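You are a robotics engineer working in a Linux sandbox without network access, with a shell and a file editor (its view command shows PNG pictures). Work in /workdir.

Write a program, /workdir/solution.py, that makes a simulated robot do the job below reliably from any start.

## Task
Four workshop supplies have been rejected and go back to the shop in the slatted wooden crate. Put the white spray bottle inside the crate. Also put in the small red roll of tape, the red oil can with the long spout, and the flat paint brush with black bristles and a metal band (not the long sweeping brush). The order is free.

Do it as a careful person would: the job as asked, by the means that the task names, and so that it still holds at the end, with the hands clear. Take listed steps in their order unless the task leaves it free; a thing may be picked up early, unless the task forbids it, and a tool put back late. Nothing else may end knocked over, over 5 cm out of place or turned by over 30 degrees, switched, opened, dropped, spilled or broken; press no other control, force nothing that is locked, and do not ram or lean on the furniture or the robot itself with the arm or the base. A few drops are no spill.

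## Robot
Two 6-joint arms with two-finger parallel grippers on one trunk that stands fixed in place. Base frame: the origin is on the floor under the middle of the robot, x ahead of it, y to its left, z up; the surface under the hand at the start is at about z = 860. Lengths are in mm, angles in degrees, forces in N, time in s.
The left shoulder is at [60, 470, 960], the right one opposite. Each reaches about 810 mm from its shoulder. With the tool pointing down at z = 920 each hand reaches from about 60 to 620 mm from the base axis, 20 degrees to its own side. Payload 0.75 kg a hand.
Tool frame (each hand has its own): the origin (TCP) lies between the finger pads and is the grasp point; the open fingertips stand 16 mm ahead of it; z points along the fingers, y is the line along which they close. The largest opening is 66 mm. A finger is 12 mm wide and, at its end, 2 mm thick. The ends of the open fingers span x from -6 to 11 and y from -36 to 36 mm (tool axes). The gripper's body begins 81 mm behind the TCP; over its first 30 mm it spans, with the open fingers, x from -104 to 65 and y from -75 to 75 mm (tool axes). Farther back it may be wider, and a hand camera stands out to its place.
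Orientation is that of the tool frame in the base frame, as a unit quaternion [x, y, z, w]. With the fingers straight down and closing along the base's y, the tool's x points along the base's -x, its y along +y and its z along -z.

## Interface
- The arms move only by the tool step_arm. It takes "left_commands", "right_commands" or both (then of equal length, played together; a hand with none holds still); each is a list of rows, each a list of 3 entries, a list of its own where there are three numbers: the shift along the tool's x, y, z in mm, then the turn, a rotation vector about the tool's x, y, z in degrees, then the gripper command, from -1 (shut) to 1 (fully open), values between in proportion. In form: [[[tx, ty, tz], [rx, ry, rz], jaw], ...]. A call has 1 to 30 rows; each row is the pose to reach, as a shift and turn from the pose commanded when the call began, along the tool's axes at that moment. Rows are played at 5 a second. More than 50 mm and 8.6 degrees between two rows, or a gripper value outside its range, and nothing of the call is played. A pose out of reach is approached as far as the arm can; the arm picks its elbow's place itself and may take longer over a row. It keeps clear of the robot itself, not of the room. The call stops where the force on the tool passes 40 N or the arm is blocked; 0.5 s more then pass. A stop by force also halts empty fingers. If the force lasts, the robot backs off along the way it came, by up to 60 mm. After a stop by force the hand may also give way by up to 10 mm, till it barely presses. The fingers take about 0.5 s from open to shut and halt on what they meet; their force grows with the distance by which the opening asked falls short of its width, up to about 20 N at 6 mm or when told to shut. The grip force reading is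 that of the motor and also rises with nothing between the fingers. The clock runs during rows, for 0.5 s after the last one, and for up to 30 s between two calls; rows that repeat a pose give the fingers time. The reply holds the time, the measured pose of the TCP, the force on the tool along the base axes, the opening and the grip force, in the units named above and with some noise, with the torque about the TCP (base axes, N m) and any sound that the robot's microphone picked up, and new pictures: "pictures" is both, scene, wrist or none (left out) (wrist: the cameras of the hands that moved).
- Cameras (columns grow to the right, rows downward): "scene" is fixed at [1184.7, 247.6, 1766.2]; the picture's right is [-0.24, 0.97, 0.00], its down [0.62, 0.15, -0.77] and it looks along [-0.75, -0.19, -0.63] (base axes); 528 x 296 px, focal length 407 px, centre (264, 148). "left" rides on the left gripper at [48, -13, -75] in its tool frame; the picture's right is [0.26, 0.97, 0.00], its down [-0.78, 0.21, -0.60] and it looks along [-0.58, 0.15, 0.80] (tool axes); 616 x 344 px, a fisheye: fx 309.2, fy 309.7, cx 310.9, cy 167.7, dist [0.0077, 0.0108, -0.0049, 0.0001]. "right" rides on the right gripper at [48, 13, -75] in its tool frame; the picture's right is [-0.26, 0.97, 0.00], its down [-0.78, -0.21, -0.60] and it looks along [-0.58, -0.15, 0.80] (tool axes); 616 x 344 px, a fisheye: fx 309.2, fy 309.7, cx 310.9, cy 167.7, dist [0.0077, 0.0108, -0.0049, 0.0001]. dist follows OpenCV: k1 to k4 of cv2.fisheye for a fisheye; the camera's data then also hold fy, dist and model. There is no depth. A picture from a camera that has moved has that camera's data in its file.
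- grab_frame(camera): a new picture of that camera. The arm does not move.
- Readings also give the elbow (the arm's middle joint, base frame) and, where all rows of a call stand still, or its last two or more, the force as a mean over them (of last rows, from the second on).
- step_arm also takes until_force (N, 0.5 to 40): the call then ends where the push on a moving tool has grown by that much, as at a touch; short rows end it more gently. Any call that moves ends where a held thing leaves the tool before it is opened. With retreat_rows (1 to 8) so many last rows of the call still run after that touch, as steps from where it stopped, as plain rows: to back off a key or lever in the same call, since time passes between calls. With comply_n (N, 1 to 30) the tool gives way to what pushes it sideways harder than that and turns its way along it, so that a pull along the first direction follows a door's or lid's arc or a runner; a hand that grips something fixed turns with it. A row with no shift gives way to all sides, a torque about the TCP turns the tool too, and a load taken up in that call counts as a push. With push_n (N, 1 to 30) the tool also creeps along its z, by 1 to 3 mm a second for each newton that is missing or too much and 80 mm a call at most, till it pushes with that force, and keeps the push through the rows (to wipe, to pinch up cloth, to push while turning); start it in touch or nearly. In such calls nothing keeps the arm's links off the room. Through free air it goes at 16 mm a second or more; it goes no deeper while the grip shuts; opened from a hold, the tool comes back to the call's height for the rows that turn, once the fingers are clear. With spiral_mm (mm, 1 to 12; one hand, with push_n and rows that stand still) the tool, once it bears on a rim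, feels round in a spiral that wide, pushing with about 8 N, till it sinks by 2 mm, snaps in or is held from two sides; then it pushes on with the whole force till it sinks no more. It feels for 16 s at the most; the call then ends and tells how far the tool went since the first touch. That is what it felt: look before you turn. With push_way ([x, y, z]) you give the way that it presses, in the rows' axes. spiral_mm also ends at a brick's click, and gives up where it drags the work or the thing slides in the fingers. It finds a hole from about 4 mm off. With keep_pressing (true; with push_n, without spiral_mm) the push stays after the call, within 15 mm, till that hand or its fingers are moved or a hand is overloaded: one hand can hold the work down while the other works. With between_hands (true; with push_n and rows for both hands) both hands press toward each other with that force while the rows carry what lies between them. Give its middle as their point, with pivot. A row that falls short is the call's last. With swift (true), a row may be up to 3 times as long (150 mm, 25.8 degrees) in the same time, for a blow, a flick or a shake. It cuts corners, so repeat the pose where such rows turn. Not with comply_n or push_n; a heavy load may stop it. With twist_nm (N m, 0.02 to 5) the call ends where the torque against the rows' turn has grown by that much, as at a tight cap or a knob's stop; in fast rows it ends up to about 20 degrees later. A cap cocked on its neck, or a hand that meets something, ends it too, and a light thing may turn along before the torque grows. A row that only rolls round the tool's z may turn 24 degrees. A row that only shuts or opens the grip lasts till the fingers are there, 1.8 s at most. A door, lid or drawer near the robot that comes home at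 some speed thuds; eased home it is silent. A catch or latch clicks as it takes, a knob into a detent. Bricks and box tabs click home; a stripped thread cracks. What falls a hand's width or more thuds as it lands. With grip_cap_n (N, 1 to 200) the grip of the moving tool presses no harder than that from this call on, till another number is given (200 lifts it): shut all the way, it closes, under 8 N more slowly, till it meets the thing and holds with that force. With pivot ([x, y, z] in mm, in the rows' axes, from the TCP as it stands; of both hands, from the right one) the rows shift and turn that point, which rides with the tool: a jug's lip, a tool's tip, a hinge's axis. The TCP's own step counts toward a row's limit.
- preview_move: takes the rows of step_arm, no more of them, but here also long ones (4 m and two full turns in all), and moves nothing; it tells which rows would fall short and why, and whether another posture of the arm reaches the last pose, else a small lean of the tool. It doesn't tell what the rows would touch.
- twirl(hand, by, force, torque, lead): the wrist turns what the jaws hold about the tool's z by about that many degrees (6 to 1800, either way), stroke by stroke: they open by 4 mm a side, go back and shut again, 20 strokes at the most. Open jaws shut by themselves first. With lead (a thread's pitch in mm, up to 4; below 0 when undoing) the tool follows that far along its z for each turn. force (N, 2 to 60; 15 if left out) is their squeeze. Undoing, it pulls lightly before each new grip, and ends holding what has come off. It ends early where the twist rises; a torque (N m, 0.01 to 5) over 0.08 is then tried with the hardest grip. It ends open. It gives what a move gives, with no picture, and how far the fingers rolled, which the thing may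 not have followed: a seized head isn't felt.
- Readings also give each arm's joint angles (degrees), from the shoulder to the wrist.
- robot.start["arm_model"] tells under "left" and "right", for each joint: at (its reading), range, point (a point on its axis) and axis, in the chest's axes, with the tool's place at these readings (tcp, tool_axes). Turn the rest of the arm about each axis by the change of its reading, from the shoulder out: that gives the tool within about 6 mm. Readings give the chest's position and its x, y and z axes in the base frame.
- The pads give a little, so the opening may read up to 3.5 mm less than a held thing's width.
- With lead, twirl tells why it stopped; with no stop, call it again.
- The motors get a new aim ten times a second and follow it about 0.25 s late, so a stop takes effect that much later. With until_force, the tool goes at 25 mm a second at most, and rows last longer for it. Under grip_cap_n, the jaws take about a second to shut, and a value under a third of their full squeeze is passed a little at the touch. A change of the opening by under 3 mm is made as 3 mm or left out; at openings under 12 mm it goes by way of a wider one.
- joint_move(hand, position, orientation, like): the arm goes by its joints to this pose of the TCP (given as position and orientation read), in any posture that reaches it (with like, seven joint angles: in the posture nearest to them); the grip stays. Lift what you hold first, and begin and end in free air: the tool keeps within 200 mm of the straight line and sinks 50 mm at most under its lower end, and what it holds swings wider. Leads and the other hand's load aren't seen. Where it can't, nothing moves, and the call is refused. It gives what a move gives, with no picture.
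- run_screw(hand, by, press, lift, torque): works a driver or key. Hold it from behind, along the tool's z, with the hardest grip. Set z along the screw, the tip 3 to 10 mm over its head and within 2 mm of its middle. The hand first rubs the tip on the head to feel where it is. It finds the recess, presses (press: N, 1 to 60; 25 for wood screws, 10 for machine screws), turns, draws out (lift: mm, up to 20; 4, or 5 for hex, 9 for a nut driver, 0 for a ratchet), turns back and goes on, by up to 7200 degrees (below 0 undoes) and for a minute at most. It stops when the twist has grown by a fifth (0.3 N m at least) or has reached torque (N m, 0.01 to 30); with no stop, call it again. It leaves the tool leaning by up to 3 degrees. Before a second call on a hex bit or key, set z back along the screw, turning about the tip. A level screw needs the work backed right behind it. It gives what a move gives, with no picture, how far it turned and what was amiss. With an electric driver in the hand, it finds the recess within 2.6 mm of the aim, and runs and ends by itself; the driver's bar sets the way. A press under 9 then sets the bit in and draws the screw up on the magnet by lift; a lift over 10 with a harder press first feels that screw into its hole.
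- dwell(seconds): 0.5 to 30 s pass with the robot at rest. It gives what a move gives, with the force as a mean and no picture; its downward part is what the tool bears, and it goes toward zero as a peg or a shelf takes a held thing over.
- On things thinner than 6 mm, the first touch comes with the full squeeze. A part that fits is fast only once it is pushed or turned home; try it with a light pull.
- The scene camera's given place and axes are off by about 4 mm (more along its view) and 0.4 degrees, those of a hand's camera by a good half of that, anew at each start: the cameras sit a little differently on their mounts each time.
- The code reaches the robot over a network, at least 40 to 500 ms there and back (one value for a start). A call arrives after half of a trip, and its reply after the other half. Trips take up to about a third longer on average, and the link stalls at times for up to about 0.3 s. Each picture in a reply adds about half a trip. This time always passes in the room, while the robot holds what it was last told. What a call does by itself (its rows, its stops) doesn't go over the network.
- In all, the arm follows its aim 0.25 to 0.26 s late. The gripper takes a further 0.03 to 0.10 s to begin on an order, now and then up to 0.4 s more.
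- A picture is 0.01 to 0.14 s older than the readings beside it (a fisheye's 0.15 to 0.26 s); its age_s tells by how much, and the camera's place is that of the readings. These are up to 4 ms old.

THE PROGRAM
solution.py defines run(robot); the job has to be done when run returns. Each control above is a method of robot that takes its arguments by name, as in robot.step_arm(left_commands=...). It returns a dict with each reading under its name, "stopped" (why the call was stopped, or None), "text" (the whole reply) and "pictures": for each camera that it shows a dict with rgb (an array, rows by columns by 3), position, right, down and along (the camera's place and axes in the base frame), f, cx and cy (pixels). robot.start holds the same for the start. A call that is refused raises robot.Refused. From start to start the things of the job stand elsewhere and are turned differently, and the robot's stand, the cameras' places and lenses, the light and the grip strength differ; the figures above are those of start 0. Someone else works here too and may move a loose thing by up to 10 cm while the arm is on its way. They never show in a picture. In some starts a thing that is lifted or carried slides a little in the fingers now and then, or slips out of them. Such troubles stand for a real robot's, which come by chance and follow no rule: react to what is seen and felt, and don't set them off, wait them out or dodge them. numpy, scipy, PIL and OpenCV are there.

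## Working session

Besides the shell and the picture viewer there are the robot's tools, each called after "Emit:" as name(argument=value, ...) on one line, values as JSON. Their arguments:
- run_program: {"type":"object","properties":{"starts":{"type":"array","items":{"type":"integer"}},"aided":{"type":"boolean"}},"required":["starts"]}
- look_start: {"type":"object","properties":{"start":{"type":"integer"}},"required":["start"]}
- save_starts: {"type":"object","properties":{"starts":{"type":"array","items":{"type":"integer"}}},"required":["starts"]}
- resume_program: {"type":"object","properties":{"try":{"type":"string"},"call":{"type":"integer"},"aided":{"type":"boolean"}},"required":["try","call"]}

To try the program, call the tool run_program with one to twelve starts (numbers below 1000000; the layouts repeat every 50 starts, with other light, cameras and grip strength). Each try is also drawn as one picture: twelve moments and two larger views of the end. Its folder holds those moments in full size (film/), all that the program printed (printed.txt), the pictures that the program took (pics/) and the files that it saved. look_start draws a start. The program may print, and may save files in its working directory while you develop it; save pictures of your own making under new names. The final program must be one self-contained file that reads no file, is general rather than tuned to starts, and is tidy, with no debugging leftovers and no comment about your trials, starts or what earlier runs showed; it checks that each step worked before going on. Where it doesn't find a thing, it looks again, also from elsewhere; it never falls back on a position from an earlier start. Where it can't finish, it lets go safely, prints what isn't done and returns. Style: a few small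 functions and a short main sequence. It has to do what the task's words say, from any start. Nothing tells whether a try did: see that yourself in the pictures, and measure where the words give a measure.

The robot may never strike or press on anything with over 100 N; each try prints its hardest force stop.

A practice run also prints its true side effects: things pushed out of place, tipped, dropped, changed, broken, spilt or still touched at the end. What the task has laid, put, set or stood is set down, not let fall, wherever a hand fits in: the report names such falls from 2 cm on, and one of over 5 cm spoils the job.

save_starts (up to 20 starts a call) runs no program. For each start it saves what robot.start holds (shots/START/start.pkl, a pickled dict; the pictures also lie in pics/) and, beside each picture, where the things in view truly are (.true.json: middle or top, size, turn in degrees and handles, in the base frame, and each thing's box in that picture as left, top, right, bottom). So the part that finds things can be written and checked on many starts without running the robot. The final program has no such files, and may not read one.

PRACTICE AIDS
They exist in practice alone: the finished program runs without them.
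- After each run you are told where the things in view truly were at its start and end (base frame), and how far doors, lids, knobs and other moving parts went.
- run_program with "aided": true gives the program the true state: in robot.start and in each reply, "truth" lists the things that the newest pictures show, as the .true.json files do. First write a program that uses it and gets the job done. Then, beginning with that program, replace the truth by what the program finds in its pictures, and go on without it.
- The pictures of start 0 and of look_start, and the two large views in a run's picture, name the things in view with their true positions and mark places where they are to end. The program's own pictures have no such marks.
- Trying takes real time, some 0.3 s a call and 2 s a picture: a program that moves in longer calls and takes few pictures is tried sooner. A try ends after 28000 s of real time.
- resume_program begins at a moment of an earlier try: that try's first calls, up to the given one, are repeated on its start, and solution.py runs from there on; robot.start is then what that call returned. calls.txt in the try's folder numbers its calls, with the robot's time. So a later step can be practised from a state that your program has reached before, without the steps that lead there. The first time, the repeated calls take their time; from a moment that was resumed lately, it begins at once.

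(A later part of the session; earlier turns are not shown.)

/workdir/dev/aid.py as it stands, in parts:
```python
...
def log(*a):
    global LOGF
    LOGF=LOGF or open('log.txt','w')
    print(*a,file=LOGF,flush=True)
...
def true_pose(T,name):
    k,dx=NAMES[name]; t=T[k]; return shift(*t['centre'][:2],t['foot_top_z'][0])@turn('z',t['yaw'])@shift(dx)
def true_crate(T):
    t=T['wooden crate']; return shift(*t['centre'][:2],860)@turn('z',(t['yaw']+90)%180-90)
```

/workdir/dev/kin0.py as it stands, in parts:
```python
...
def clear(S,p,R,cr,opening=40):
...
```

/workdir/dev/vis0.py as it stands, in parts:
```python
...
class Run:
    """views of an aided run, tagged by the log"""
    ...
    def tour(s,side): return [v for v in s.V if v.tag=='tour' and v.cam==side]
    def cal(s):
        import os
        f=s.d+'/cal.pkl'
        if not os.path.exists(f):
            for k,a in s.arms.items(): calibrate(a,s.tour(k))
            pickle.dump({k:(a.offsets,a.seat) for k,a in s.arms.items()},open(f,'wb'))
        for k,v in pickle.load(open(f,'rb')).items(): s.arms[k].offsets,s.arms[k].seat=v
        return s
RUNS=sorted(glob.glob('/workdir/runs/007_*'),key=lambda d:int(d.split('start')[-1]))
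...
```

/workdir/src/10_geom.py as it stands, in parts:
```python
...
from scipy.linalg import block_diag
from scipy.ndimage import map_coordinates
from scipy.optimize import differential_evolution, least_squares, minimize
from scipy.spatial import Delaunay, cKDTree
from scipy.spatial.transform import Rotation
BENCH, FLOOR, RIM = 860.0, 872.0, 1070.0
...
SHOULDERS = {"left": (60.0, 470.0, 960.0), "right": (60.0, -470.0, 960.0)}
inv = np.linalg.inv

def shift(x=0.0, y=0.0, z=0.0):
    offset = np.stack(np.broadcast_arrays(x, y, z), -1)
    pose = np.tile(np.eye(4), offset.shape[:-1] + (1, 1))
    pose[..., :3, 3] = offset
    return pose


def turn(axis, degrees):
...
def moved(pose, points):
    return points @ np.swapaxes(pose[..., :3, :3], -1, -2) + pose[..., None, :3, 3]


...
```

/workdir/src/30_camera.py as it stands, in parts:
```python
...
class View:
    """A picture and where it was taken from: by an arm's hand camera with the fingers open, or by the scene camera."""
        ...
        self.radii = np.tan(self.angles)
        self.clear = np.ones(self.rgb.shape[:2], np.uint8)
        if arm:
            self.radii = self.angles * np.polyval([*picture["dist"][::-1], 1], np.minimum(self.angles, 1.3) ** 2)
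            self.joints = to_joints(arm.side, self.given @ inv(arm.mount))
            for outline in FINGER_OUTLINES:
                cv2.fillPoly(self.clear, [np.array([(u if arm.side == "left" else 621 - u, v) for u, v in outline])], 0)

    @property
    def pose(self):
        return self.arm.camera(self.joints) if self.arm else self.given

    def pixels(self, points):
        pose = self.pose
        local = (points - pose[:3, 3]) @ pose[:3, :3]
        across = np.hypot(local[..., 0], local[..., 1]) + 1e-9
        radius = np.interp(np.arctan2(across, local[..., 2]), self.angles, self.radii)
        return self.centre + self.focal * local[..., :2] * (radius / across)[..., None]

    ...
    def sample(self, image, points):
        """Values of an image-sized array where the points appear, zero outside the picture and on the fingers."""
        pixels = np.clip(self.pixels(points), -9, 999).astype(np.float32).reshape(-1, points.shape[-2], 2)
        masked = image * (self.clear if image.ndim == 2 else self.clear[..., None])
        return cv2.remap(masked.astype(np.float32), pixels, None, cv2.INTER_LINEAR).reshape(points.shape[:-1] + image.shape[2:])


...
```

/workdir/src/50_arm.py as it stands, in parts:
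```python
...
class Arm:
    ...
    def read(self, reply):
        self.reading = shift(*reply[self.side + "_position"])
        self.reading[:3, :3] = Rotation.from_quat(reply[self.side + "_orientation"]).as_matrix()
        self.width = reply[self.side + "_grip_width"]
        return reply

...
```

View /workdir/view/a.png

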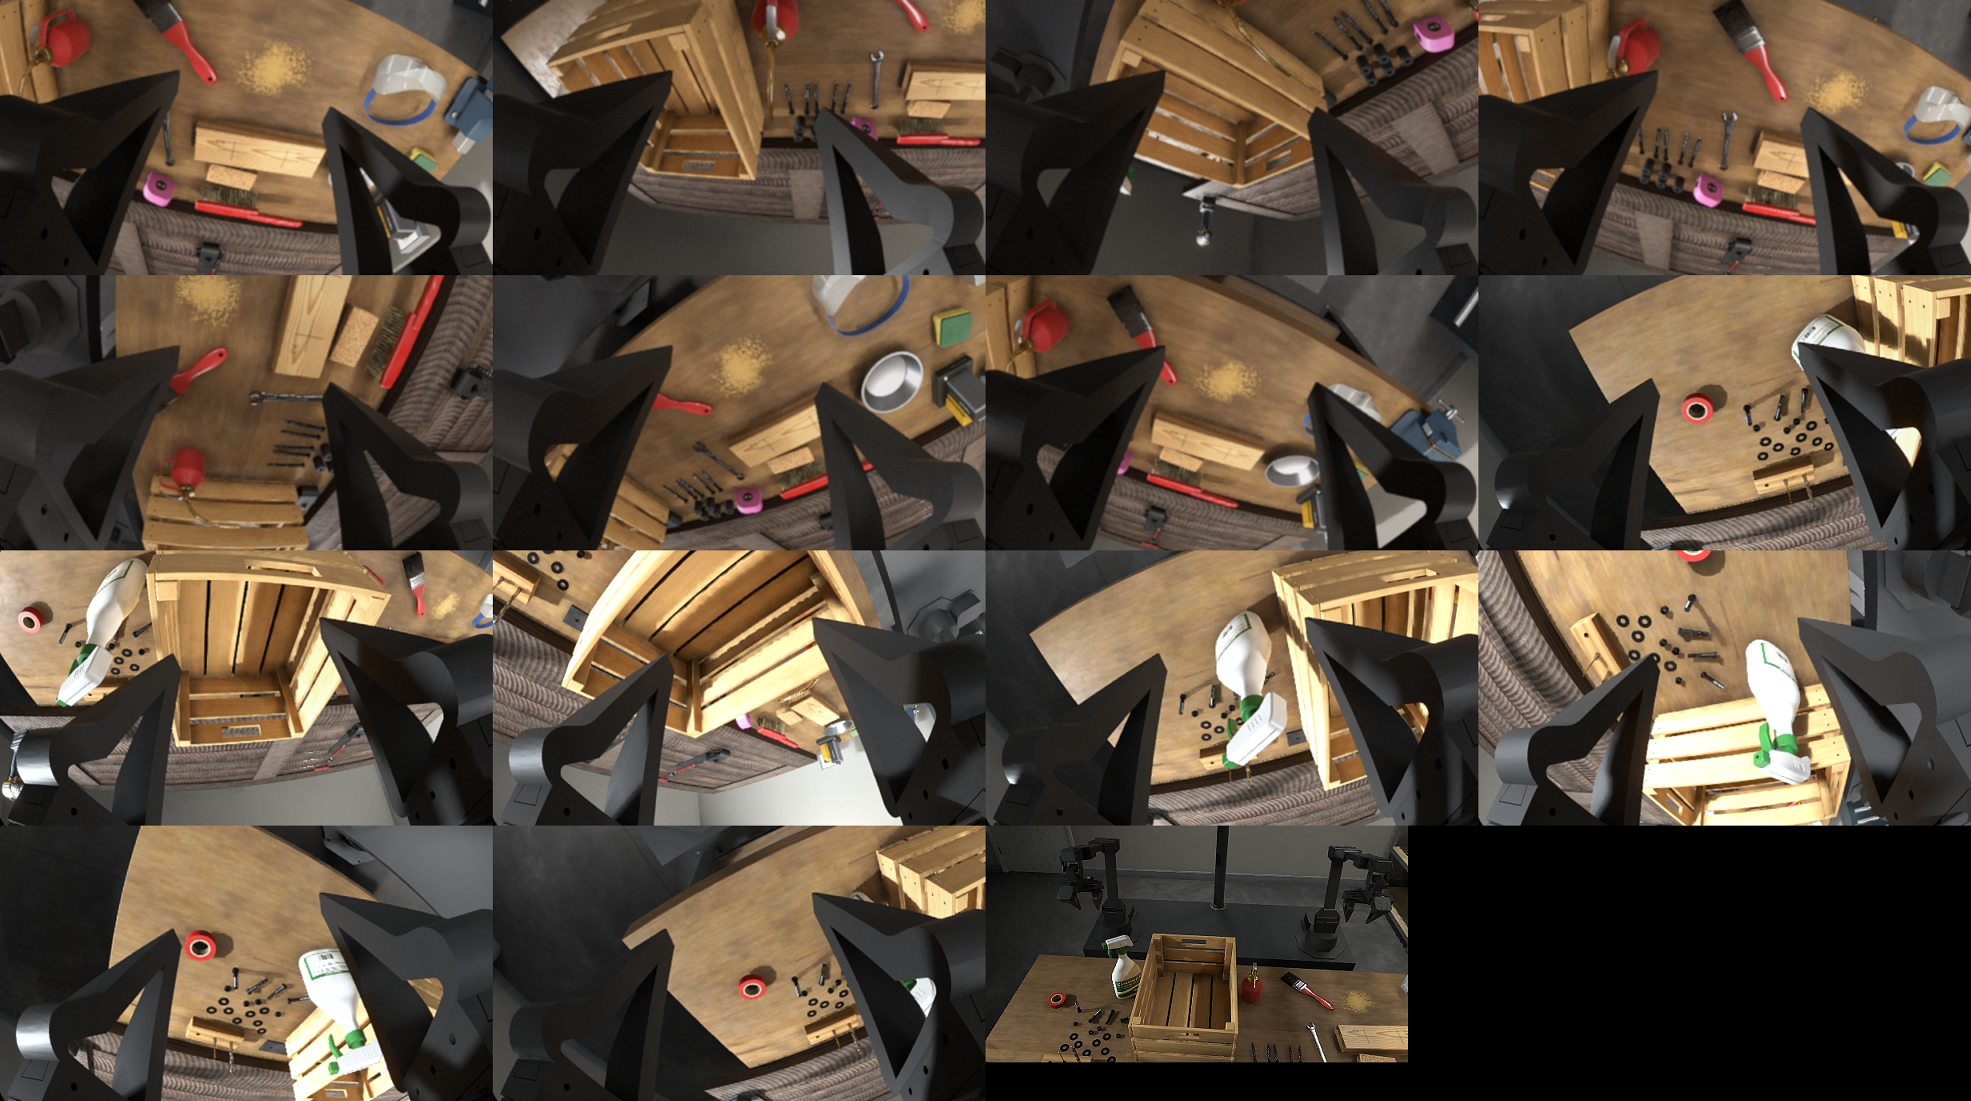

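```bash
cd /workdir; cat > /tmp/t.py <<'E'
import sys; sys.path.insert(0,'/workdir/dev')
from vis0 import *
for d in RUNS:
    R=Run(d); L=R.L
    rows=[(len(kw.get('left_commands',[])),r['time']) for n,kw,r in L if 'left_commands' in kw][:7]
    over=[b[1]-a[1]-.2*b[0] for a,b in zip(rows,rows[1:])]
    dq=[np.abs(View(L[i+1][2]['pictures']['left'],R.arms['left']).given[:3,3]-(np.array(L[i][2]['left_position'])+Rotation.from_quat(L[i][2]['left_orientation']).apply(R.arms['left'].mount[:3,3]))).max() for i in range(len(L)-1) if 'left_commands' in L[i][1] and L[i+1][1].get('camera')=='left'][:7]
    print(R.n,np.round(over,2).tolist(),np.round(dq,1).tolist(),[r['pictures']['left'].get('age_s') for n,kw,r in L if kw.get('camera')=='left'][:3])
E
python3 /tmp/t.py
```

```text
3 [1.0, 1.0, 1.0, 1.0, 1.1, 1.0] [0.4, 0.9, 0.6, 0.8, 0.7, 0.6, 0.7] [0.203, 0.221, 0.202]
4 [0.9, 0.7, 0.8, 0.8, 0.7, 0.8] [0.6, 0.1, 0.1, 0.3, 0.7, 0.4, 0.3] [0.25, 0.231, 0.243]
6 [0.9, 0.6, 0.7, 0.8, 0.7, 0.9] [0.3, 0.2, 0.2, 0.1, 0.5, 0.4, 0.5] [0.216, 0.221, 0.232]
7 [1.0, 1.0, 1.1, 1.0, 1.1, 0.9] [0.7, 1.1, 0.9, 0.9, 0.3, 0.5, 0.7] [0.181, 0.176, 0.152]
9 [1.3, 1.2, 1.2, 1.3, 1.3, 1.2] [1.1, 0.5, 0.4, 0.5, 0.7, 1.0, 0.7] [0.239, 0.235, 0.228]
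10 [1.0, 1.0, 0.9, 1.0, 0.9, 0.9] [0.5, 0.5, 0.7, 0.5, 1.0, 1.0, 0.4] [0.171, 0.171, 0.185]
11 [0.8, 0.6, 0.8, 0.7, 0.7, 0.7] [0.3, 0.2, 0.9, 0.6, 0.5, 0.7, 0.5] [0.222, 0.23, 0.25]
17 [0.9, 0.9, 1.1, 0.9, 0.9, 0.9] [0.3, 1.0, 0.2, 0.5, 0.9, 1.0, 0.7] [0.169, 0.185, 0.175]
```

```bash
cd /workdir; cat > src/20_shapes.py <<'E'


Grip = namedtuple("Grip", "point width opening facings leans spin penalty", defaults=[0, 0])


def lathe(colour, *levels):
    """Pieces between rings, each ring given as height, half length and half width."""
    angles = np.linspace(0, 2 * np.pi, 16, endpoint=False)
    rings = [np.c_[a * np.cos(angles), b * np.sin(angles), np.full(16, z)] for z, a, b in levels]
    return [(colour, low, high) for low, high in zip(rings, rings[1:])]


def strip(colour, *sections):
    """Pieces between upright rectangles, each given as x and z of two ends and a half width."""
    frames = [np.array([(x0, -w, z0), (x0, w, z0), (x1, w, z1), (x1, -w, z1)], float) for x0, z0, x1, z1, w in sections]
    return [(colour, first, second) for first, second in zip(frames, frames[1:])]


def skin(pieces, spacing=4.5):
    """Evenly spread spots on the pieces: their places, outward normals scaled by area, and colours."""
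    places, normals, colours = [], [], []
    for colour, first, second in pieces:
        inside = np.r_[first, second].mean(0) - (0, 0, 0.01)
        for a, b, c, d in zip(first, np.roll(first, 1, 0), second, np.roll(second, 1, 0)):
            normal = np.cross(d - a, c - b) / 2
            count = int(np.linalg.norm(normal) / spacing ** 2) + 1
            u, v = (np.arange(count)[:, None] + 0.5) / count, (len(places) + np.arange(count)[:, None]) * 0.618 % 1
            places += list((a + u * (b - a)) * (1 - v) + (c + u * (d - c)) * v)
            normals += [normal * np.sign(normal @ (a + d - 2 * inside)) / count] * count
            colours += [COLOURS.index(colour)] * count
    return np.array(places), np.array(normals), np.array(colours)


class Thing:
    """A thing to fetch: its shape about its foot, how it may be gripped, and where it is now."""

    def __init__(self, name, pieces, mark, grips, tilt=0, upright=False):
        self.name, self.mark, self.grips, self.tilt, self.upright = name, mark, grips, tilt, upright
        self.places, self.normals, self.colours = skin(pieces)
        corners = np.concatenate([np.r_[first, second] for _, first, second in pieces])
        self.points = corners[np.unique(np.round(corners / 14), axis=0, return_index=True)[1]]
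        self.solid = np.r_[self.places, self.places[::3] * (0.5, 0.5, 1)]
        self.pose, self.packed = None, False


def make_things():
    tape = lathe("red", (0, 31, 31), (19, 31, 31), (19, 20, 20)) + lathe("not red", (19, 20, 20), (19, 0, 0))
    brush = (strip("red", (-110, 4, -110, 13, 5), (-100, 3, -100, 14, 12), (-80, 3, -80, 14, 14), (-55, 3, -55, 14, 11),
                   (-28, 3, -28, 14, 9), (-14, 3, -14, 14, 12), (4, 2, 4, 15, 21), (20, 2, 20, 15, 23))
             + strip("grey", (20, 0, 20, 17, 24), (39, 0, 39, 17, 24), (58, 0, 58, 17, 24))
             + strip("black", (58, 1, 58, 16, 24), (84, 2, 84, 15, 25), (110, 4, 110, 13, 25)))
    can = (lathe("red", (0, 39, 39), (33, 39, 39), (66, 39, 39), (92, 18, 18))
           + lathe("not red", (92, 19.5, 19.5), (108, 19.5, 19.5), (109, 8, 8), (128, 8, 8))
           + strip("any", (-4, 128, 4, 128, 4), (-12, 147, -5, 151, 4), (-28, 165, -24, 171, 4), (-52, 177, -50, 183, 3),
                   (-75, 181, -75, 186, 3), (-98, 181, -98, 185, 2), (-121, 181, -121, 184, 2))
           + strip("red", (19, 102, 19, 105, 7), (52, 97, 54, 100, 7), (61, 88, 64, 89, 7), (61, 60, 64, 60, 7),
                   (61, 33, 64, 31, 7), (39, 24, 39, 21, 7))
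           + strip("grey", (8, 123, 8, 125, 6), (34, 126, 34, 128, 6), (59, 115, 60, 117, 6)))
    bottle = (lathe("pale", (0, 52, 29), (35, 52, 29), (70, 52, 29), (105, 52, 29))
              + lathe("white", (105, 52, 29), (128, 41, 25), (150, 28, 20), (174, 15, 15), (202, 15, 15))
              + lathe("green", (202, 16.5, 16.5), (224, 16.5, 16.5), (225, 11, 11), (235, 11, 11))
              + strip("white", (-45, 247, -44, 270, 13), (-12, 236, -10, 268, 13), (20, 234, 27, 265, 13),
                      (36, 223, 37, 254, 13), (43, 223, 44, 228, 13))
              + strip("green", (-59, 251, -59, 266, 7), (-45, 251, -45, 266, 7))
              + strip("green", (-40, 245, -32, 243, 6), (-49, 218, -43, 218, 6), (-47, 198, -41, 198, 6)))
    return [Thing("roll of tape", tape, "red", [Grip((0, 24, 12), 14, 40, (0, 180), (0, 25), 180)]),
            Thing("paint brush", brush, "red", [Grip((-34, 0, 12), 22, 48, (0, 180), (0, 30)),
                                                Grip((-82, 0, 12), 29, 54, (0, 180), (0, 30), 0, 0.05)], tilt=8),
            Thing("oil can", can, "red", [Grip((0, 0, 103), 39, 66, (180,), (12, 20), 30),
                                          Grip((0, 0, 103), 39, 66, (180,), (20, 45), 13),
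                                          Grip((-5, 0, 140), 8, 40, (180,), (-20, 45), 0, 0.15)], upright=True),
            Thing("spray bottle", bottle, "green", [Grip((0, 0, 246), 26, 66, (0, 180), (45, 60))], upright=True)]
E
sed -i 's/^inv = np.linalg.inv/COLOURS = ["red", "not red", "green", "white", "pale", "grey", "black", "any"]\ninv = np.linalg.inv/; s/import Delaunay, cKDTree/import cKDTree/' src/10_geom.py
cat > src/35_find.py <<'E'


def placed(spots, height=BENCH):
    """Poses from rows of x, y and yaw."""
    return shift(spots[..., 0], spots[..., 1], height) @ turn("z", spots[..., 2])


def climb(score, spot, spread, rounds=14):
    """Random search about a spot, narrowing as it goes. Gives the best score and its spot."""
    random = np.random.default_rng(0)
    for scale in np.geomspace(1, 0.04, rounds):
        tries = spot + np.r_[np.zeros((1, 3)), random.normal(size=(31, 3))] * spread * scale
        scores = score(tries)
        spot = tries[scores.argmax()]
    return scores.max(), spot


def rim_edges(views):
    """A plan of the level of the crate's rim, 2 mm a cell, with each edge's doubled direction as a complex number."""
    grid = moved(shift(0, -500, RIM), np.moveaxis(np.mgrid[0:950:2, 0:1000:2, 0:1], 0, -1)[:, :, 0])
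    total, count = 0, 1
    for view in views:
        plan = view.sample(np.log(view.rgb + 12.0), grid)
        seen = cv2.erode((view.sample(view.clear, grid) > 0.99).astype(np.uint8), np.ones((5, 5)))
        slope = cv2.Sobel(plan, -1, 0, 1) + 1j * cv2.Sobel(plan, -1, 1, 0)
        total, count = total + seen * (slope ** 2).sum(-1) / ((np.abs(slope) ** 2).sum(-1) + 0.6), count + seen
    return total / count


def rim_score(edges, spots, count=40):
    along = np.linspace(-0.88, 0.88, count)
    ends = [x + 150j * along for x in (-200, -191, 191, 200)]
    sides = [200 * along + 1j * y for y in (-150, -141, 141, 150)]
    heading = np.exp(1j * np.radians(spots[:, 2:]))
    points = (spots[:, :1] + 1j * (spots[:, 1:2] + 500) + heading * np.ravel(ends + sides)) / 2
    found = map_coordinates(edges, [points.real, points.imag], order=1) / heading ** 2
    return found.real @ np.repeat([1, -1], 4 * count) / (8 * count)


def find_crate(views, near=None):
    """The score and the spot of the crate's rim in these views, sought everywhere or about a given spot."""
    edges = rim_edges(views)
    spots = np.mgrid[250:660:7, -200:180:7, -30:31:3] if near is None else np.mgrid[-15:16:2, -15:16:2, -3:3.1:0.7]
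    spots = spots.reshape(3, -1).T + (0 if near is None else near)
    blurred = gaussian_filter(edges, 2 if near is None else 0.5)
    best = spots[np.argsort(-rim_score(blurred, spots, 8))[:10]]
    return max((climb(lambda tries: rim_score(edges, tries), spot, (4, 4, 1.2)) for spot in best), key=lambda found: found[0])


def colour_maps(view):
    """For each of COLOURS how well each pixel agrees with it, from -1 to 1 times that colour's weight."""
    r, g, b = np.moveaxis(cv2.GaussianBlur(view.rgb.astype(np.float32), (0, 0), 0.7), -1, 0)
    wood = np.median(g[(r > 1.15 * g) & (g > 1.15 * b) & (view.clear > 0)].tolist() + [100])
    red = ((r - g - 1.3 * np.abs(g - b)) / (r + 15) - 0.22) / 0.12
    green = ((g - np.maximum(r, b)) / (g + 15) - 0.05) / 0.05
    grey = np.minimum(((b + 4) / (r + 4) - 0.72) / 0.1, -green)
    white = np.minimum(grey, (b / wood - 0.55) / 0.2)
    black = np.minimum((0.6 - r / wood) / 0.15, -red)
    maps = np.clip([red, -red, green, white, np.maximum(white, green), grey, black, 0 * r], -1, 1)
    return maps * view.clear


COLOUR_WEIGHTS = np.array([1, 0.3, 3, 0.5, 0.15, 0.7, 0.5, 0])


def agreement(thing, view, poses, every=1):
    """For each pose: the thing's agreement with the view, and its area in sight and in all, in square pixels."""
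    places, normals, colours = thing.places[::every], thing.normals[::every], thing.colours[::every]
    eye = moved(inv(poses), view.pose[None, :3, 3]) - places
    areas = np.maximum((eye * normals).sum(-1), 0) / (eye * eye).sum(-1) ** 1.5 * COLOUR_WEIGHTS[colours] * every * view.focal[0] ** 2
    u, v = np.moveaxis(np.round(view.pixels(moved(poses, places))).astype(int), -1, 0)
    height, width = view.clear.shape
    inside = (u >= 0) & (u < width) & (v >= 0) & (v < height)
    u, v = u * inside, v * inside
    seen = areas * inside * view.clear[v, u]
    return (seen * view.maps[colours, v, u]).sum(1), seen.sum(1), areas.sum(1)


def mark_spots(thing, views, height):
    """Where the blobs of the thing's telling colour would put it."""
    level, spots = height + thing.places[thing.colours == COLOURS.index(thing.mark), 2].mean(), []
    for view in views:
        _, _, stats, centres = cv2.connectedComponentsWithStats((view.maps[COLOURS.index(thing.mark)] > 0).astype(np.uint8))
        rays = view.rays(centres[1:][stats[1:, cv2.CC_STAT_AREA] > 25]) @ view.pose[:3, :3].T
        rays = rays[rays[:, 2] < -0.15]
        spots += list(view.pose[:2, 3] + rays[:, :2] * (level - view.pose[2, 3]) / rays[:, 2:])
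    return np.unique(np.round(np.reshape(spots, (-1, 2)) / 8), axis=0) * 8


def find(thing, views, height=BENCH):
    """The thing's best fit to these views anywhere within reach: how good it is, from 0 to 1, and its pose."""
    def score(spots, every):
        found = np.array([agreement(thing, view, placed(spots, height), every) for view in views])
        return (np.maximum(found[:, 0], -0.2 * found[:, 1]) / found[:, 2]).sum(0)

    middle = thing.places[thing.colours == COLOURS.index(thing.mark)].mean(0)[0]
    spots = np.array([(x - middle * np.cos(yaw), y - middle * np.sin(yaw), np.degrees(yaw)) for yaw in np.arange(0, 6.2, np.pi / 12)
                      for x, y in mark_spots(thing, views, height) if 100 < x < 690 and abs(y) < 800])
    best = spots[np.argsort(-score(spots, 11))[:8]]
    spot = max((climb(lambda tries: score(tries, 7), spot, (12, 12, 25), 8) for spot in best), key=lambda found: found[0])[1]
    total, spot = climb(lambda tries: score(tries, 1), spot, (4, 4, 12))
    return total, placed(spot, height)
E
sed -i 's/from scipy.ndimage import map_coordinates/from scipy.ndimage import gaussian_filter, map_coordinates/' src/10_geom.py
python3 - <<'E'
s=open('/workdir/src/30_camera.py').read()
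s=s.replace('''
    @property
    def pose(self):''','''        self.maps = colour_maps(self)

    @property
    def pose(self):''',1)
open('/workdir/src/30_camera.py','w').write(s)
E
cat > dev/vis1.py <<'E'
from vis0 import *
def yaw(P): return np.degrees(np.arctan2(P[1,0],P[0,0]))
def wrap(a): return (a+180)%360-180
for d in RUNS:
    R=Run(d).cal(); T=R.tour('left')[0].T; C=true_crate(T); tc=np.array([*C[:2,3],yaw(C)]); out=[]
    for side in R.arms:
        t0=time.time(); s,c=find_crate(R.tour(side)); out.append('%s %.2f %s %.1fs'%(side[0],s,c-tc,time.time()-t0))
    print(R.n,*out); out=[]
    for t in make_things():
        side='right' if t.name[0] in 'rs' else 'left'
        t0=time.time(); s,P=find(t,R.tour(side)); G=true_pose(T,t.name)
        out.append('%s %.2f %s %.0f %.1fs |'%(t.name[-4:],s,(P-G)[:2,3],wrap(yaw(P)-yaw(G))*(t.name[0]!='r'),time.time()-t0))
    print('   ',*out)
E
cd dev; OMP_NUM_THREADS=1 python3 vis1.py
```

```text
bash:  3032 Killed                     OMP_NUM_THREADS=1 python3 vis1.py
```

```bash
cd /workdir; ls; ls src dev; wc -l src/*.py; cat src/10_geom.py src/20_shapes.py
```

```text
dev
pics
runs
shots
solution.py
src
start0
view
dev:
aid.py
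an1.py
an2.py
ba.py
base0.py
e1.py
e2.py
e3.py
e4.py
fm.py
fr.py
fr2.py
kin0.py
lib0.py
mk.sh
plan1.py
plan2.py
plan3.py
plan4.py
rep.sh
sh.py
tour.py
vis0.py
vis1.py

src:
10_geom.py
20_shapes.py
30_camera.py
35_find.py
40_plan.py
50_arm.py
   58 src/10_geom.py
   72 src/20_shapes.py
   97 src/30_camera.py
  102 src/35_find.py
  173 src/40_plan.py
   87 src/50_arm.py
  589 total
from collections import namedtuple

import cv2
import numpy as np
from scipy.linalg import block_diag
from scipy.ndimage import gaussian_filter, map_coordinates
from scipy.optimize import differential_evolution, least_squares, minimize
from scipy.spatial import cKDTree
from scipy.spatial.transform import Rotation

BENCH, FLOOR, RIM = 860.0, 872.0, 1070.0
UPPER_ARM, FOREARM, HAND = 305.9, 300.0, 200.0
SHOULDERS = {"left": (60.0, 470.0, 960.0), "right": (60.0, -470.0, 960.0)}
COLOURS = ["red", "not red", "green", "white", "pale", "grey", "black", "any"]
inv = np.linalg.inv


def shift(x=0.0, y=0.0, z=0.0):
    offset = np.stack(np.broadcast_arrays(x, y, z), -1)
    pose = np.tile(np.eye(4), offset.shape[:-1] + (1, 1))
    pose[..., :3, 3] = offset
    return pose


def turn(axis, degrees):
    i, j = {"x": (1, 2), "y": (2, 0), "z": (0, 1)}[axis]
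    angle = np.radians(degrees)
    pose = np.tile(np.eye(4), np.shape(angle) + (1, 1))
    pose[..., i, i] = pose[..., j, j] = np.cos(angle)
    pose[..., j, i], pose[..., i, j] = np.sin(angle), -np.sin(angle)
    return pose


def moved(pose, points):
    return points @ np.swapaxes(pose[..., :3, :3], -1, -2) + pose[..., None, :3, 3]


def to_forearm(side, waist, shoulder, elbow):
    return shift(*SHOULDERS[side]) @ turn("z", waist) @ turn("y", shoulder) @ shift(z=UPPER_ARM) @ turn("y", elbow)


def to_tool(side, joints):
    waist, shoulder, elbow, twist, bend, roll = np.moveaxis(joints, -1, 0)
    wrist = to_forearm(side, waist, shoulder, elbow) @ shift(z=FOREARM)
    return wrist @ turn("z", twist) @ turn("y", bend) @ turn("z", roll) @ shift(z=HAND)


def to_joints(side, tool):
    """Joint angles for a tool pose. A pose out of reach gives a negative elbow angle."""
    x, y, z = np.moveaxis(tool[..., :3, 3] - HAND * tool[..., :3, 2] - SHOULDERS[side], -1, 0)
    cosine = (x * x + y * y + z * z - UPPER_ARM ** 2 - FOREARM ** 2) / (2 * UPPER_ARM * FOREARM)
    elbow = np.arccos(np.clip(cosine, -1, 1)) - np.maximum(cosine - 1, 0)
    shoulder = np.arctan2(np.hypot(x, y), z) - np.arctan2(FOREARM * np.sin(elbow), UPPER_ARM + FOREARM * np.cos(elbow))
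    arm = np.degrees([np.arctan2(y, x), shoulder, elbow])
    m = np.swapaxes(to_forearm(side, *arm)[..., :3, :3], -1, -2) @ tool[..., :3, :3]
    wrist = np.degrees([np.arctan2(m[..., 1, 2], m[..., 0, 2]), np.arccos(np.clip(m[..., 2, 2], -1, 1)),
                        np.arctan2(m[..., 2, 1], -m[..., 2, 0])])
    return np.stack([*arm, *wrist], -1)


Grip = namedtuple("Grip", "point width opening facings leans spin penalty", defaults=[0, 0])


def lathe(colour, *levels):
    """Pieces between rings, each ring given as height, half length and half width."""
    angles = np.linspace(0, 2 * np.pi, 16, endpoint=False)
    rings = [np.c_[a * np.cos(angles), b * np.sin(angles), np.full(16, z)] for z, a, b in levels]
    return [(colour, low, high) for low, high in zip(rings, rings[1:])]


def strip(colour, *sections):
    """Pieces between upright rectangles, each given as x and z of two ends and a half width."""
    frames = [np.array([(x0, -w, z0), (x0, w, z0), (x1, w, z1), (x1, -w, z1)], float) for x0, z0, x1, z1, w in sections]
    return [(colour, first, second) for first, second in zip(frames, frames[1:])]


def skin(pieces, spacing=4.5):
    """Evenly spread spots on the pieces: their places, outward normals scaled by area, and colours."""
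    places, normals, colours = [], [], []
    for colour, first, second in pieces:
        inside = np.r_[first, second].mean(0) - (0, 0, 0.01)
        for a, b, c, d in zip(first, np.roll(first, 1, 0), second, np.roll(second, 1, 0)):
            normal = np.cross(d - a, c - b) / 2
            count = int(np.linalg.norm(normal) / spacing ** 2) + 1
            u, v = (np.arange(count)[:, None] + 0.5) / count, (len(places) + np.arange(count)[:, None]) * 0.618 % 1
            places += list((a + u * (b - a)) * (1 - v) + (c + u * (d - c)) * v)
            normals += [normal * np.sign(normal @ (a + d - 2 * inside)) / count] * count
            colours += [COLOURS.index(colour)] * count
    return np.array(places), np.array(normals), np.array(colours)


class Thing:
    """A thing to fetch: its shape about its foot, how it may be gripped, and where it is now."""

    def __init__(self, name, pieces, mark, grips, tilt=0, upright=False):
        self.name, self.mark, self.grips, self.tilt, self.upright = name, mark, grips, tilt, upright
        self.places, self.normals, self.colours = skin(pieces)
        corners = np.concatenate([np.r_[first, second] for _, first, second in pieces])
        self.points = corners[np.unique(np.round(corners / 14), axis=0, return_index=True)[1]]
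        self.solid = np.r_[self.places, self.places[::3] * (0.5, 0.5, 1)]
        self.pose, self.packed = None, False


def make_things():
    tape = lathe("red", (0, 31, 31), (19, 31, 31), (19, 20, 20)) + lathe("not red", (19, 20, 20), (19, 0, 0))
    brush = (strip("red", (-110, 4, -110, 13, 5), (-100, 3, -100, 14, 12), (-80, 3, -80, 14, 14), (-55, 3, -55, 14, 11),
                   (-28, 3, -28, 14, 9), (-14, 3, -14, 14, 12), (4, 2, 4, 15, 21), (20, 2, 20, 15, 23))
             + strip("grey", (20, 0, 20, 17, 24), (39, 0, 39, 17, 24), (58, 0, 58, 17, 24))
             + strip("black", (58, 1, 58, 16, 24), (84, 2, 84, 15, 25), (110, 4, 110, 13, 25)))
    can = (lathe("red", (0, 39, 39), (33, 39, 39), (66, 39, 39), (92, 18, 18))
           + lathe("not red", (92, 19.5, 19.5), (108, 19.5, 19.5), (109, 8, 8), (128, 8, 8))
           + strip("any", (-4, 128, 4, 128, 4), (-12, 147, -5, 151, 4), (-28, 165, -24, 171, 4), (-52, 177, -50, 183, 3),
                   (-75, 181, -75, 186, 3), (-98, 181, -98, 185, 2), (-121, 181, -121, 184, 2))
           + strip("red", (19, 102, 19, 105, 7), (52, 97, 54, 100, 7), (61, 88, 64, 89, 7), (61, 60, 64, 60, 7),
                   (61, 33, 64, 31, 7), (39, 24, 39, 21, 7))
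           + strip("grey", (8, 123, 8, 125, 6), (34, 126, 34, 128, 6), (59, 115, 60, 117, 6)))
    bottle = (lathe("pale", (0, 52, 29), (35, 52, 29), (70, 52, 29), (105, 52, 29))
              + lathe("white", (105, 52, 29), (128, 41, 25), (150, 28, 20), (174, 15, 15), (202, 15, 15))
              + lathe("green", (202, 16.5, 16.5), (224, 16.5, 16.5), (225, 11, 11), (235, 11, 11))
              + strip("white", (-45, 247, -44, 270, 13), (-12, 236, -10, 268, 13), (20, 234, 27, 265, 13),
                      (36, 223, 37, 254, 13), (43, 223, 44, 228, 13))
              + strip("green", (-59, 251, -59, 266, 7), (-45, 251, -45, 266, 7))
              + strip("green", (-40, 245, -32, 243, 6), (-49, 218, -43, 218, 6), (-47, 198, -41, 198, 6)))
    return [Thing("roll of tape", tape, "red", [Grip((0, 24, 12), 14, 40, (0, 180), (0, 25), 180)]),
            Thing("paint brush", brush, "red", [Grip((-34, 0, 12), 22, 48, (0, 180), (0, 30)),
                                                Grip((-82, 0, 12), 29, 54, (0, 180), (0, 30), 0, 0.05)], tilt=8),
            Thing("oil can", can, "red", [Grip((0, 0, 103), 39, 66, (180,), (12, 20), 30),
                                          Grip((0, 0, 103), 39, 66, (180,), (20, 45), 13),
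                                          Grip((-5, 0, 140), 8, 40, (180,), (-20, 45), 0, 0.15)], upright=True),
            Thing("spray bottle", bottle, "green", [Grip((0, 0, 246), 26, 66, (0, 180), (45, 60))], upright=True)]
```

```bash
cd /workdir; cat src/30_camera.py src/35_find.py
```

```text
FINGER_OUTLINES = [[(0, 96), (226, 68), (228, 104), (116, 344), (0, 344)],
                   [(408, 112), (560, 210), (622, 220), (622, 344), (414, 344), (388, 145)]]


def camera_pose(picture):
    pose = shift(*picture["position"])
    pose[:3, :3] = Rotation.from_matrix(np.c_[picture["right"], picture["down"], picture["along"]]).as_matrix()
    return pose


class View:
    """A picture and where it was taken from: by an arm's hand camera with the fingers open, or by the scene camera."""

    def __init__(self, picture, arm=None):
        self.rgb, self.arm, self.given = np.ascontiguousarray(picture["rgb"], np.uint8), arm, camera_pose(picture)
        self.focal = np.array([picture["f"], picture.get("fy", picture["f"])])
        self.centre = np.array([picture["cx"], picture["cy"]])
        self.angles = np.linspace(0, np.pi if arm else 1.4, 1000)
        self.radii = np.tan(self.angles)
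        self.clear = np.ones(self.rgb.shape[:2], np.uint8)
        if arm:
            self.radii = self.angles * np.polyval([*picture["dist"][::-1], 1], np.minimum(self.angles, 1.3) ** 2)
            self.joints = to_joints(arm.side, self.given @ inv(arm.mount))
            for outline in FINGER_OUTLINES:
                cv2.fillPoly(self.clear, [np.array([(u if arm.side == "left" else 621 - u, v) for u, v in outline])], 0)
        self.maps = colour_maps(self)

    @property
    def pose(self):
        return self.arm.camera(self.joints) if self.arm else self.given

    def pixels(self, points):
        pose = self.pose
        local = (points - pose[:3, 3]) @ pose[:3, :3]
        across = np.hypot(local[..., 0], local[..., 1]) + 1e-9
        radius = np.interp(np.arctan2(across, local[..., 2]), self.angles, self.radii)
        return self.centre + self.focal * local[..., :2] * (radius / across)[..., None]

    def rays(self, pixels):
        """Unit directions in the camera's own axes."""
        flat = (pixels - self.centre) / self.focal
        radius = np.linalg.norm(flat, axis=-1, keepdims=True) + 1e-9
        angle = np.interp(radius, self.radii, self.angles)
        return np.concatenate([flat / radius * np.sin(angle), np.cos(angle)], -1)

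    def sample(self, image, points):
        """Values of an image-sized array where the points appear, zero outside the picture and on the fingers."""
        pixels = np.clip(self.pixels(points), -9, 999).astype(np.float32).reshape(-1, points.shape[-2], 2)
        masked = image * (self.clear if image.ndim == 2 else self.clear[..., None])
        return cv2.remap(masked.astype(np.float32), pixels, None, cv2.INTER_LINEAR).reshape(points.shape[:-1] + image.shape[2:])


def features(view):
    grey = cv2.resize(cv2.cvtColor(view.rgb, cv2.COLOR_RGB2GRAY), None, fx=2, fy=2, interpolation=cv2.INTER_CUBIC)
    mask = cv2.erode(cv2.resize(view.clear, None, fx=2, fy=2), np.ones((13, 13)))
    keys, marks = cv2.SIFT_create(1500, contrastThreshold=0.012).detectAndCompute(grey, mask)
    return view.rays(np.array([key.pt for key in keys]) / 2 - 0.25), np.sqrt(marks / marks.sum(1, keepdims=True))


def matches(views):
    """For each feature seen twice: the two views' numbers and its ray in each."""
    found, numbers, rays = [features(view) for view in views], [], []
    for i, j in zip(*np.triu_indices(len(views), 1)):
        apart = np.sqrt(np.maximum(2 - 2 * found[i][1] @ found[j][1].T, 0))
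        best, (nearest, second) = apart.argmin(1), np.partition(apart, 1, axis=1)[:, :2].T
        sure = (nearest < 0.78 * second) & (apart.argmin(0)[best] == np.arange(len(best)))
        numbers += [(i, j)] * sure.sum()
        rays.append(np.stack([found[i][0][sure], found[j][0][best[sure]]], 1))
    return np.array(numbers), np.concatenate(rays)


def calibrate(arm, views):
    """Finds the arm's joint offsets and its camera's seat so that the views agree and the bench lies where it is."""
    numbers, rays = matches(views)
    joints, spread = np.array([view.joints for view in views]), np.array([0.3, 0.8, 0.8, 2.5, 2.5, 2.5] + [0.3] * 3 + [2.0] * 3)

    def misfits(guess):
        arm.offsets, arm.seat = (guess * spread)[:6], shift(*(guess * spread)[9:])
        arm.seat[:3, :3] = Rotation.from_rotvec((guess * spread)[6:9], degrees=True).as_matrix()
        poses = arm.camera(joints)[numbers]
        first, second = np.einsum("nkij,nkj->kni", poses[..., :3, :3], rays)
        base = poses[:, 1, :3, 3] - poses[:, 0, :3, 3]
        normal = np.cross(base, first + second)
        normal /= np.linalg.norm(normal, axis=1, keepdims=True)
        on_bench = first * ((BENCH - poses[:, 0, 2, 3]) / np.minimum(first[:, 2], -0.2))[:, None] - base
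        on_bench /= np.linalg.norm(on_bench, axis=1, keepdims=True)
        return 310 * np.array([((first - second) * normal).sum(1), (np.cross(on_bench, second) * normal).sum(1)])

    guess = np.zeros(12)
    for scale in (20, 12, 8, 5, 3, 2, 1.5, 1, 0.7, 0.7):
        now = (misfits(guess) / scale) ** 2
        weights = np.array([1 / (1 + now[0]), 0.6 / (1 + now.sum(0))]) / (2 * scale)
        guess = least_squares(lambda v: np.r_[(misfits(v) * weights).ravel(), v], guess, max_nfev=4).x
    calibrate.info = guess * spread, len(numbers), (np.abs(misfits(guess)[0]) < 1).sum(), (np.abs(misfits(guess)) < 1).all(0).sum()
    return (np.abs(misfits(guess)[0]) < 1).sum()


def placed(spots, height=BENCH):
    """Poses from rows of x, y and yaw."""
    return shift(spots[..., 0], spots[..., 1], height) @ turn("z", spots[..., 2])


def climb(score, spot, spread, rounds=14):
    """Random search about a spot, narrowing as it goes. Gives the best score and its spot."""
    random = np.random.default_rng(0)
    for scale in np.geomspace(1, 0.04, rounds):
        tries = spot + np.r_[np.zeros((1, 3)), random.normal(size=(31, 3))] * spread * scale
        scores = score(tries)
        spot = tries[scores.argmax()]
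    return scores.max(), spot


def rim_edges(views):
    """A plan of the level of the crate's rim, 2 mm a cell, with each edge's doubled direction as a complex number."""
    grid = moved(shift(0, -500, RIM), np.moveaxis(np.mgrid[0:950:2, 0:1000:2, 0:1], 0, -1)[:, :, 0])
    total, count = 0, 1
    for view in views:
        plan = view.sample(np.log(view.rgb + 12.0), grid)
        seen = cv2.erode((view.sample(view.clear, grid) > 0.99).astype(np.uint8), np.ones((5, 5)))
        slope = cv2.Sobel(plan, -1, 0, 1) + 1j * cv2.Sobel(plan, -1, 1, 0)
        total, count = total + seen * (slope ** 2).sum(-1) / ((np.abs(slope) ** 2).sum(-1) + 0.6), count + seen
    return total / count


def rim_score(edges, spots, count=40):
    along = np.linspace(-0.88, 0.88, count)
    ends = [x + 150j * along for x in (-200, -191, 191, 200)]
    sides = [200 * along + 1j * y for y in (-150, -141, 141, 150)]
    heading = np.exp(1j * np.radians(spots[:, 2:]))
    points = (spots[:, :1] + 1j * (spots[:, 1:2] + 500) + heading * np.ravel(ends + sides)) / 2
    found = map_coordinates(edges, [points.real, points.imag], order=1) / heading ** 2
    return found.real @ np.repeat([1, -1], 4 * count) / (8 * count)


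def find_crate(views, near=None):
    """The score and the spot of the crate's rim in these views, sought everywhere or about a given spot."""
    edges = rim_edges(views)
    spots = np.mgrid[250:660:7, -200:180:7, -30:31:3] if near is None else np.mgrid[-15:16:2, -15:16:2, -3:3.1:0.7]
    spots = spots.reshape(3, -1).T + (0 if near is None else near)
    blurred = gaussian_filter(edges, 2 if near is None else 0.5)
    best = spots[np.argsort(-rim_score(blurred, spots, 8))[:10]]
    return max((climb(lambda tries: rim_score(edges, tries), spot, (4, 4, 1.2)) for spot in best), key=lambda found: found[0])


def colour_maps(view):
    """For each of COLOURS how well each pixel agrees with it, from -1 to 1 times that colour's weight."""
    r, g, b = np.moveaxis(cv2.GaussianBlur(view.rgb.astype(np.float32), (0, 0), 0.7), -1, 0)
    wood = np.median(g[(r > 1.15 * g) & (g > 1.15 * b) & (view.clear > 0)].tolist() + [100])
    red = ((r - g - 1.3 * np.abs(g - b)) / (r + 15) - 0.22) / 0.12
    green = ((g - np.maximum(r, b)) / (g + 15) - 0.05) / 0.05
    grey = np.minimum(((b + 4) / (r + 4) - 0.72) / 0.1, -green)
    white = np.minimum(grey, (b / wood - 0.55) / 0.2)
    black = np.minimum((0.6 - r / wood) / 0.15, -red)
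    maps = np.clip([red, -red, green, white, np.maximum(white, green), grey, black, 0 * r], -1, 1)
    return maps * view.clear


COLOUR_WEIGHTS = np.array([1, 0.3, 3, 0.5, 0.15, 0.7, 0.5, 0])


def agreement(thing, view, poses, every=1):
    """For each pose: the thing's agreement with the view, and its area in sight and in all, in square pixels."""
    places, normals, colours = thing.places[::every], thing.normals[::every], thing.colours[::every]
    eye = moved(inv(poses), view.pose[None, :3, 3]) - places
    areas = np.maximum((eye * normals).sum(-1), 0) / (eye * eye).sum(-1) ** 1.5 * COLOUR_WEIGHTS[colours] * every * view.focal[0] ** 2
    u, v = np.moveaxis(np.round(view.pixels(moved(poses, places))).astype(int), -1, 0)
    height, width = view.clear.shape
    inside = (u >= 0) & (u < width) & (v >= 0) & (v < height)
    u, v = u * inside, v * inside
    seen = areas * inside * view.clear[v, u]
    return (seen * view.maps[colours, v, u]).sum(1), seen.sum(1), areas.sum(1)


def mark_spots(thing, views, height):
    """Where the blobs of the thing's telling colour would put it."""
    level, spots = height + thing.places[thing.colours == COLOURS.index(thing.mark), 2].mean(), []
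    for view in views:
        _, _, stats, centres = cv2.connectedComponentsWithStats((view.maps[COLOURS.index(thing.mark)] > 0).astype(np.uint8))
        rays = view.rays(centres[1:][stats[1:, cv2.CC_STAT_AREA] > 25]) @ view.pose[:3, :3].T
        rays = rays[rays[:, 2] < -0.15]
        spots += list(view.pose[:2, 3] + rays[:, :2] * (level - view.pose[2, 3]) / rays[:, 2:])
    return np.unique(np.round(np.reshape(spots, (-1, 2)) / 8), axis=0) * 8


def find(thing, views, height=BENCH):
    """The thing's best fit to these views anywhere within reach: how good it is, from 0 to 1, and its pose."""
    def score(spots, every):
        found = np.array([agreement(thing, view, placed(spots, height), every) for view in views])
        return (np.maximum(found[:, 0], -0.2 * found[:, 1]) / found[:, 2]).sum(0)

    middle = thing.places[thing.colours == COLOURS.index(thing.mark)].mean(0)[0]
    spots = np.array([(x - middle * np.cos(yaw), y - middle * np.sin(yaw), np.degrees(yaw)) for yaw in np.arange(0, 6.2, np.pi / 12)
                      for x, y in mark_spots(thing, views, height) if 100 < x < 690 and abs(y) < 800])
    best = spots[np.argsort(-score(spots, 11))[:8]]
    spot = max((climb(lambda tries: score(tries, 7), spot, (12, 12, 25), 8) for spot in best), key=lambda found: found[0])[1]
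    total, spot = climb(lambda tries: score(tries, 1), spot, (4, 4, 12))
    return total, placed(spot, height)
```

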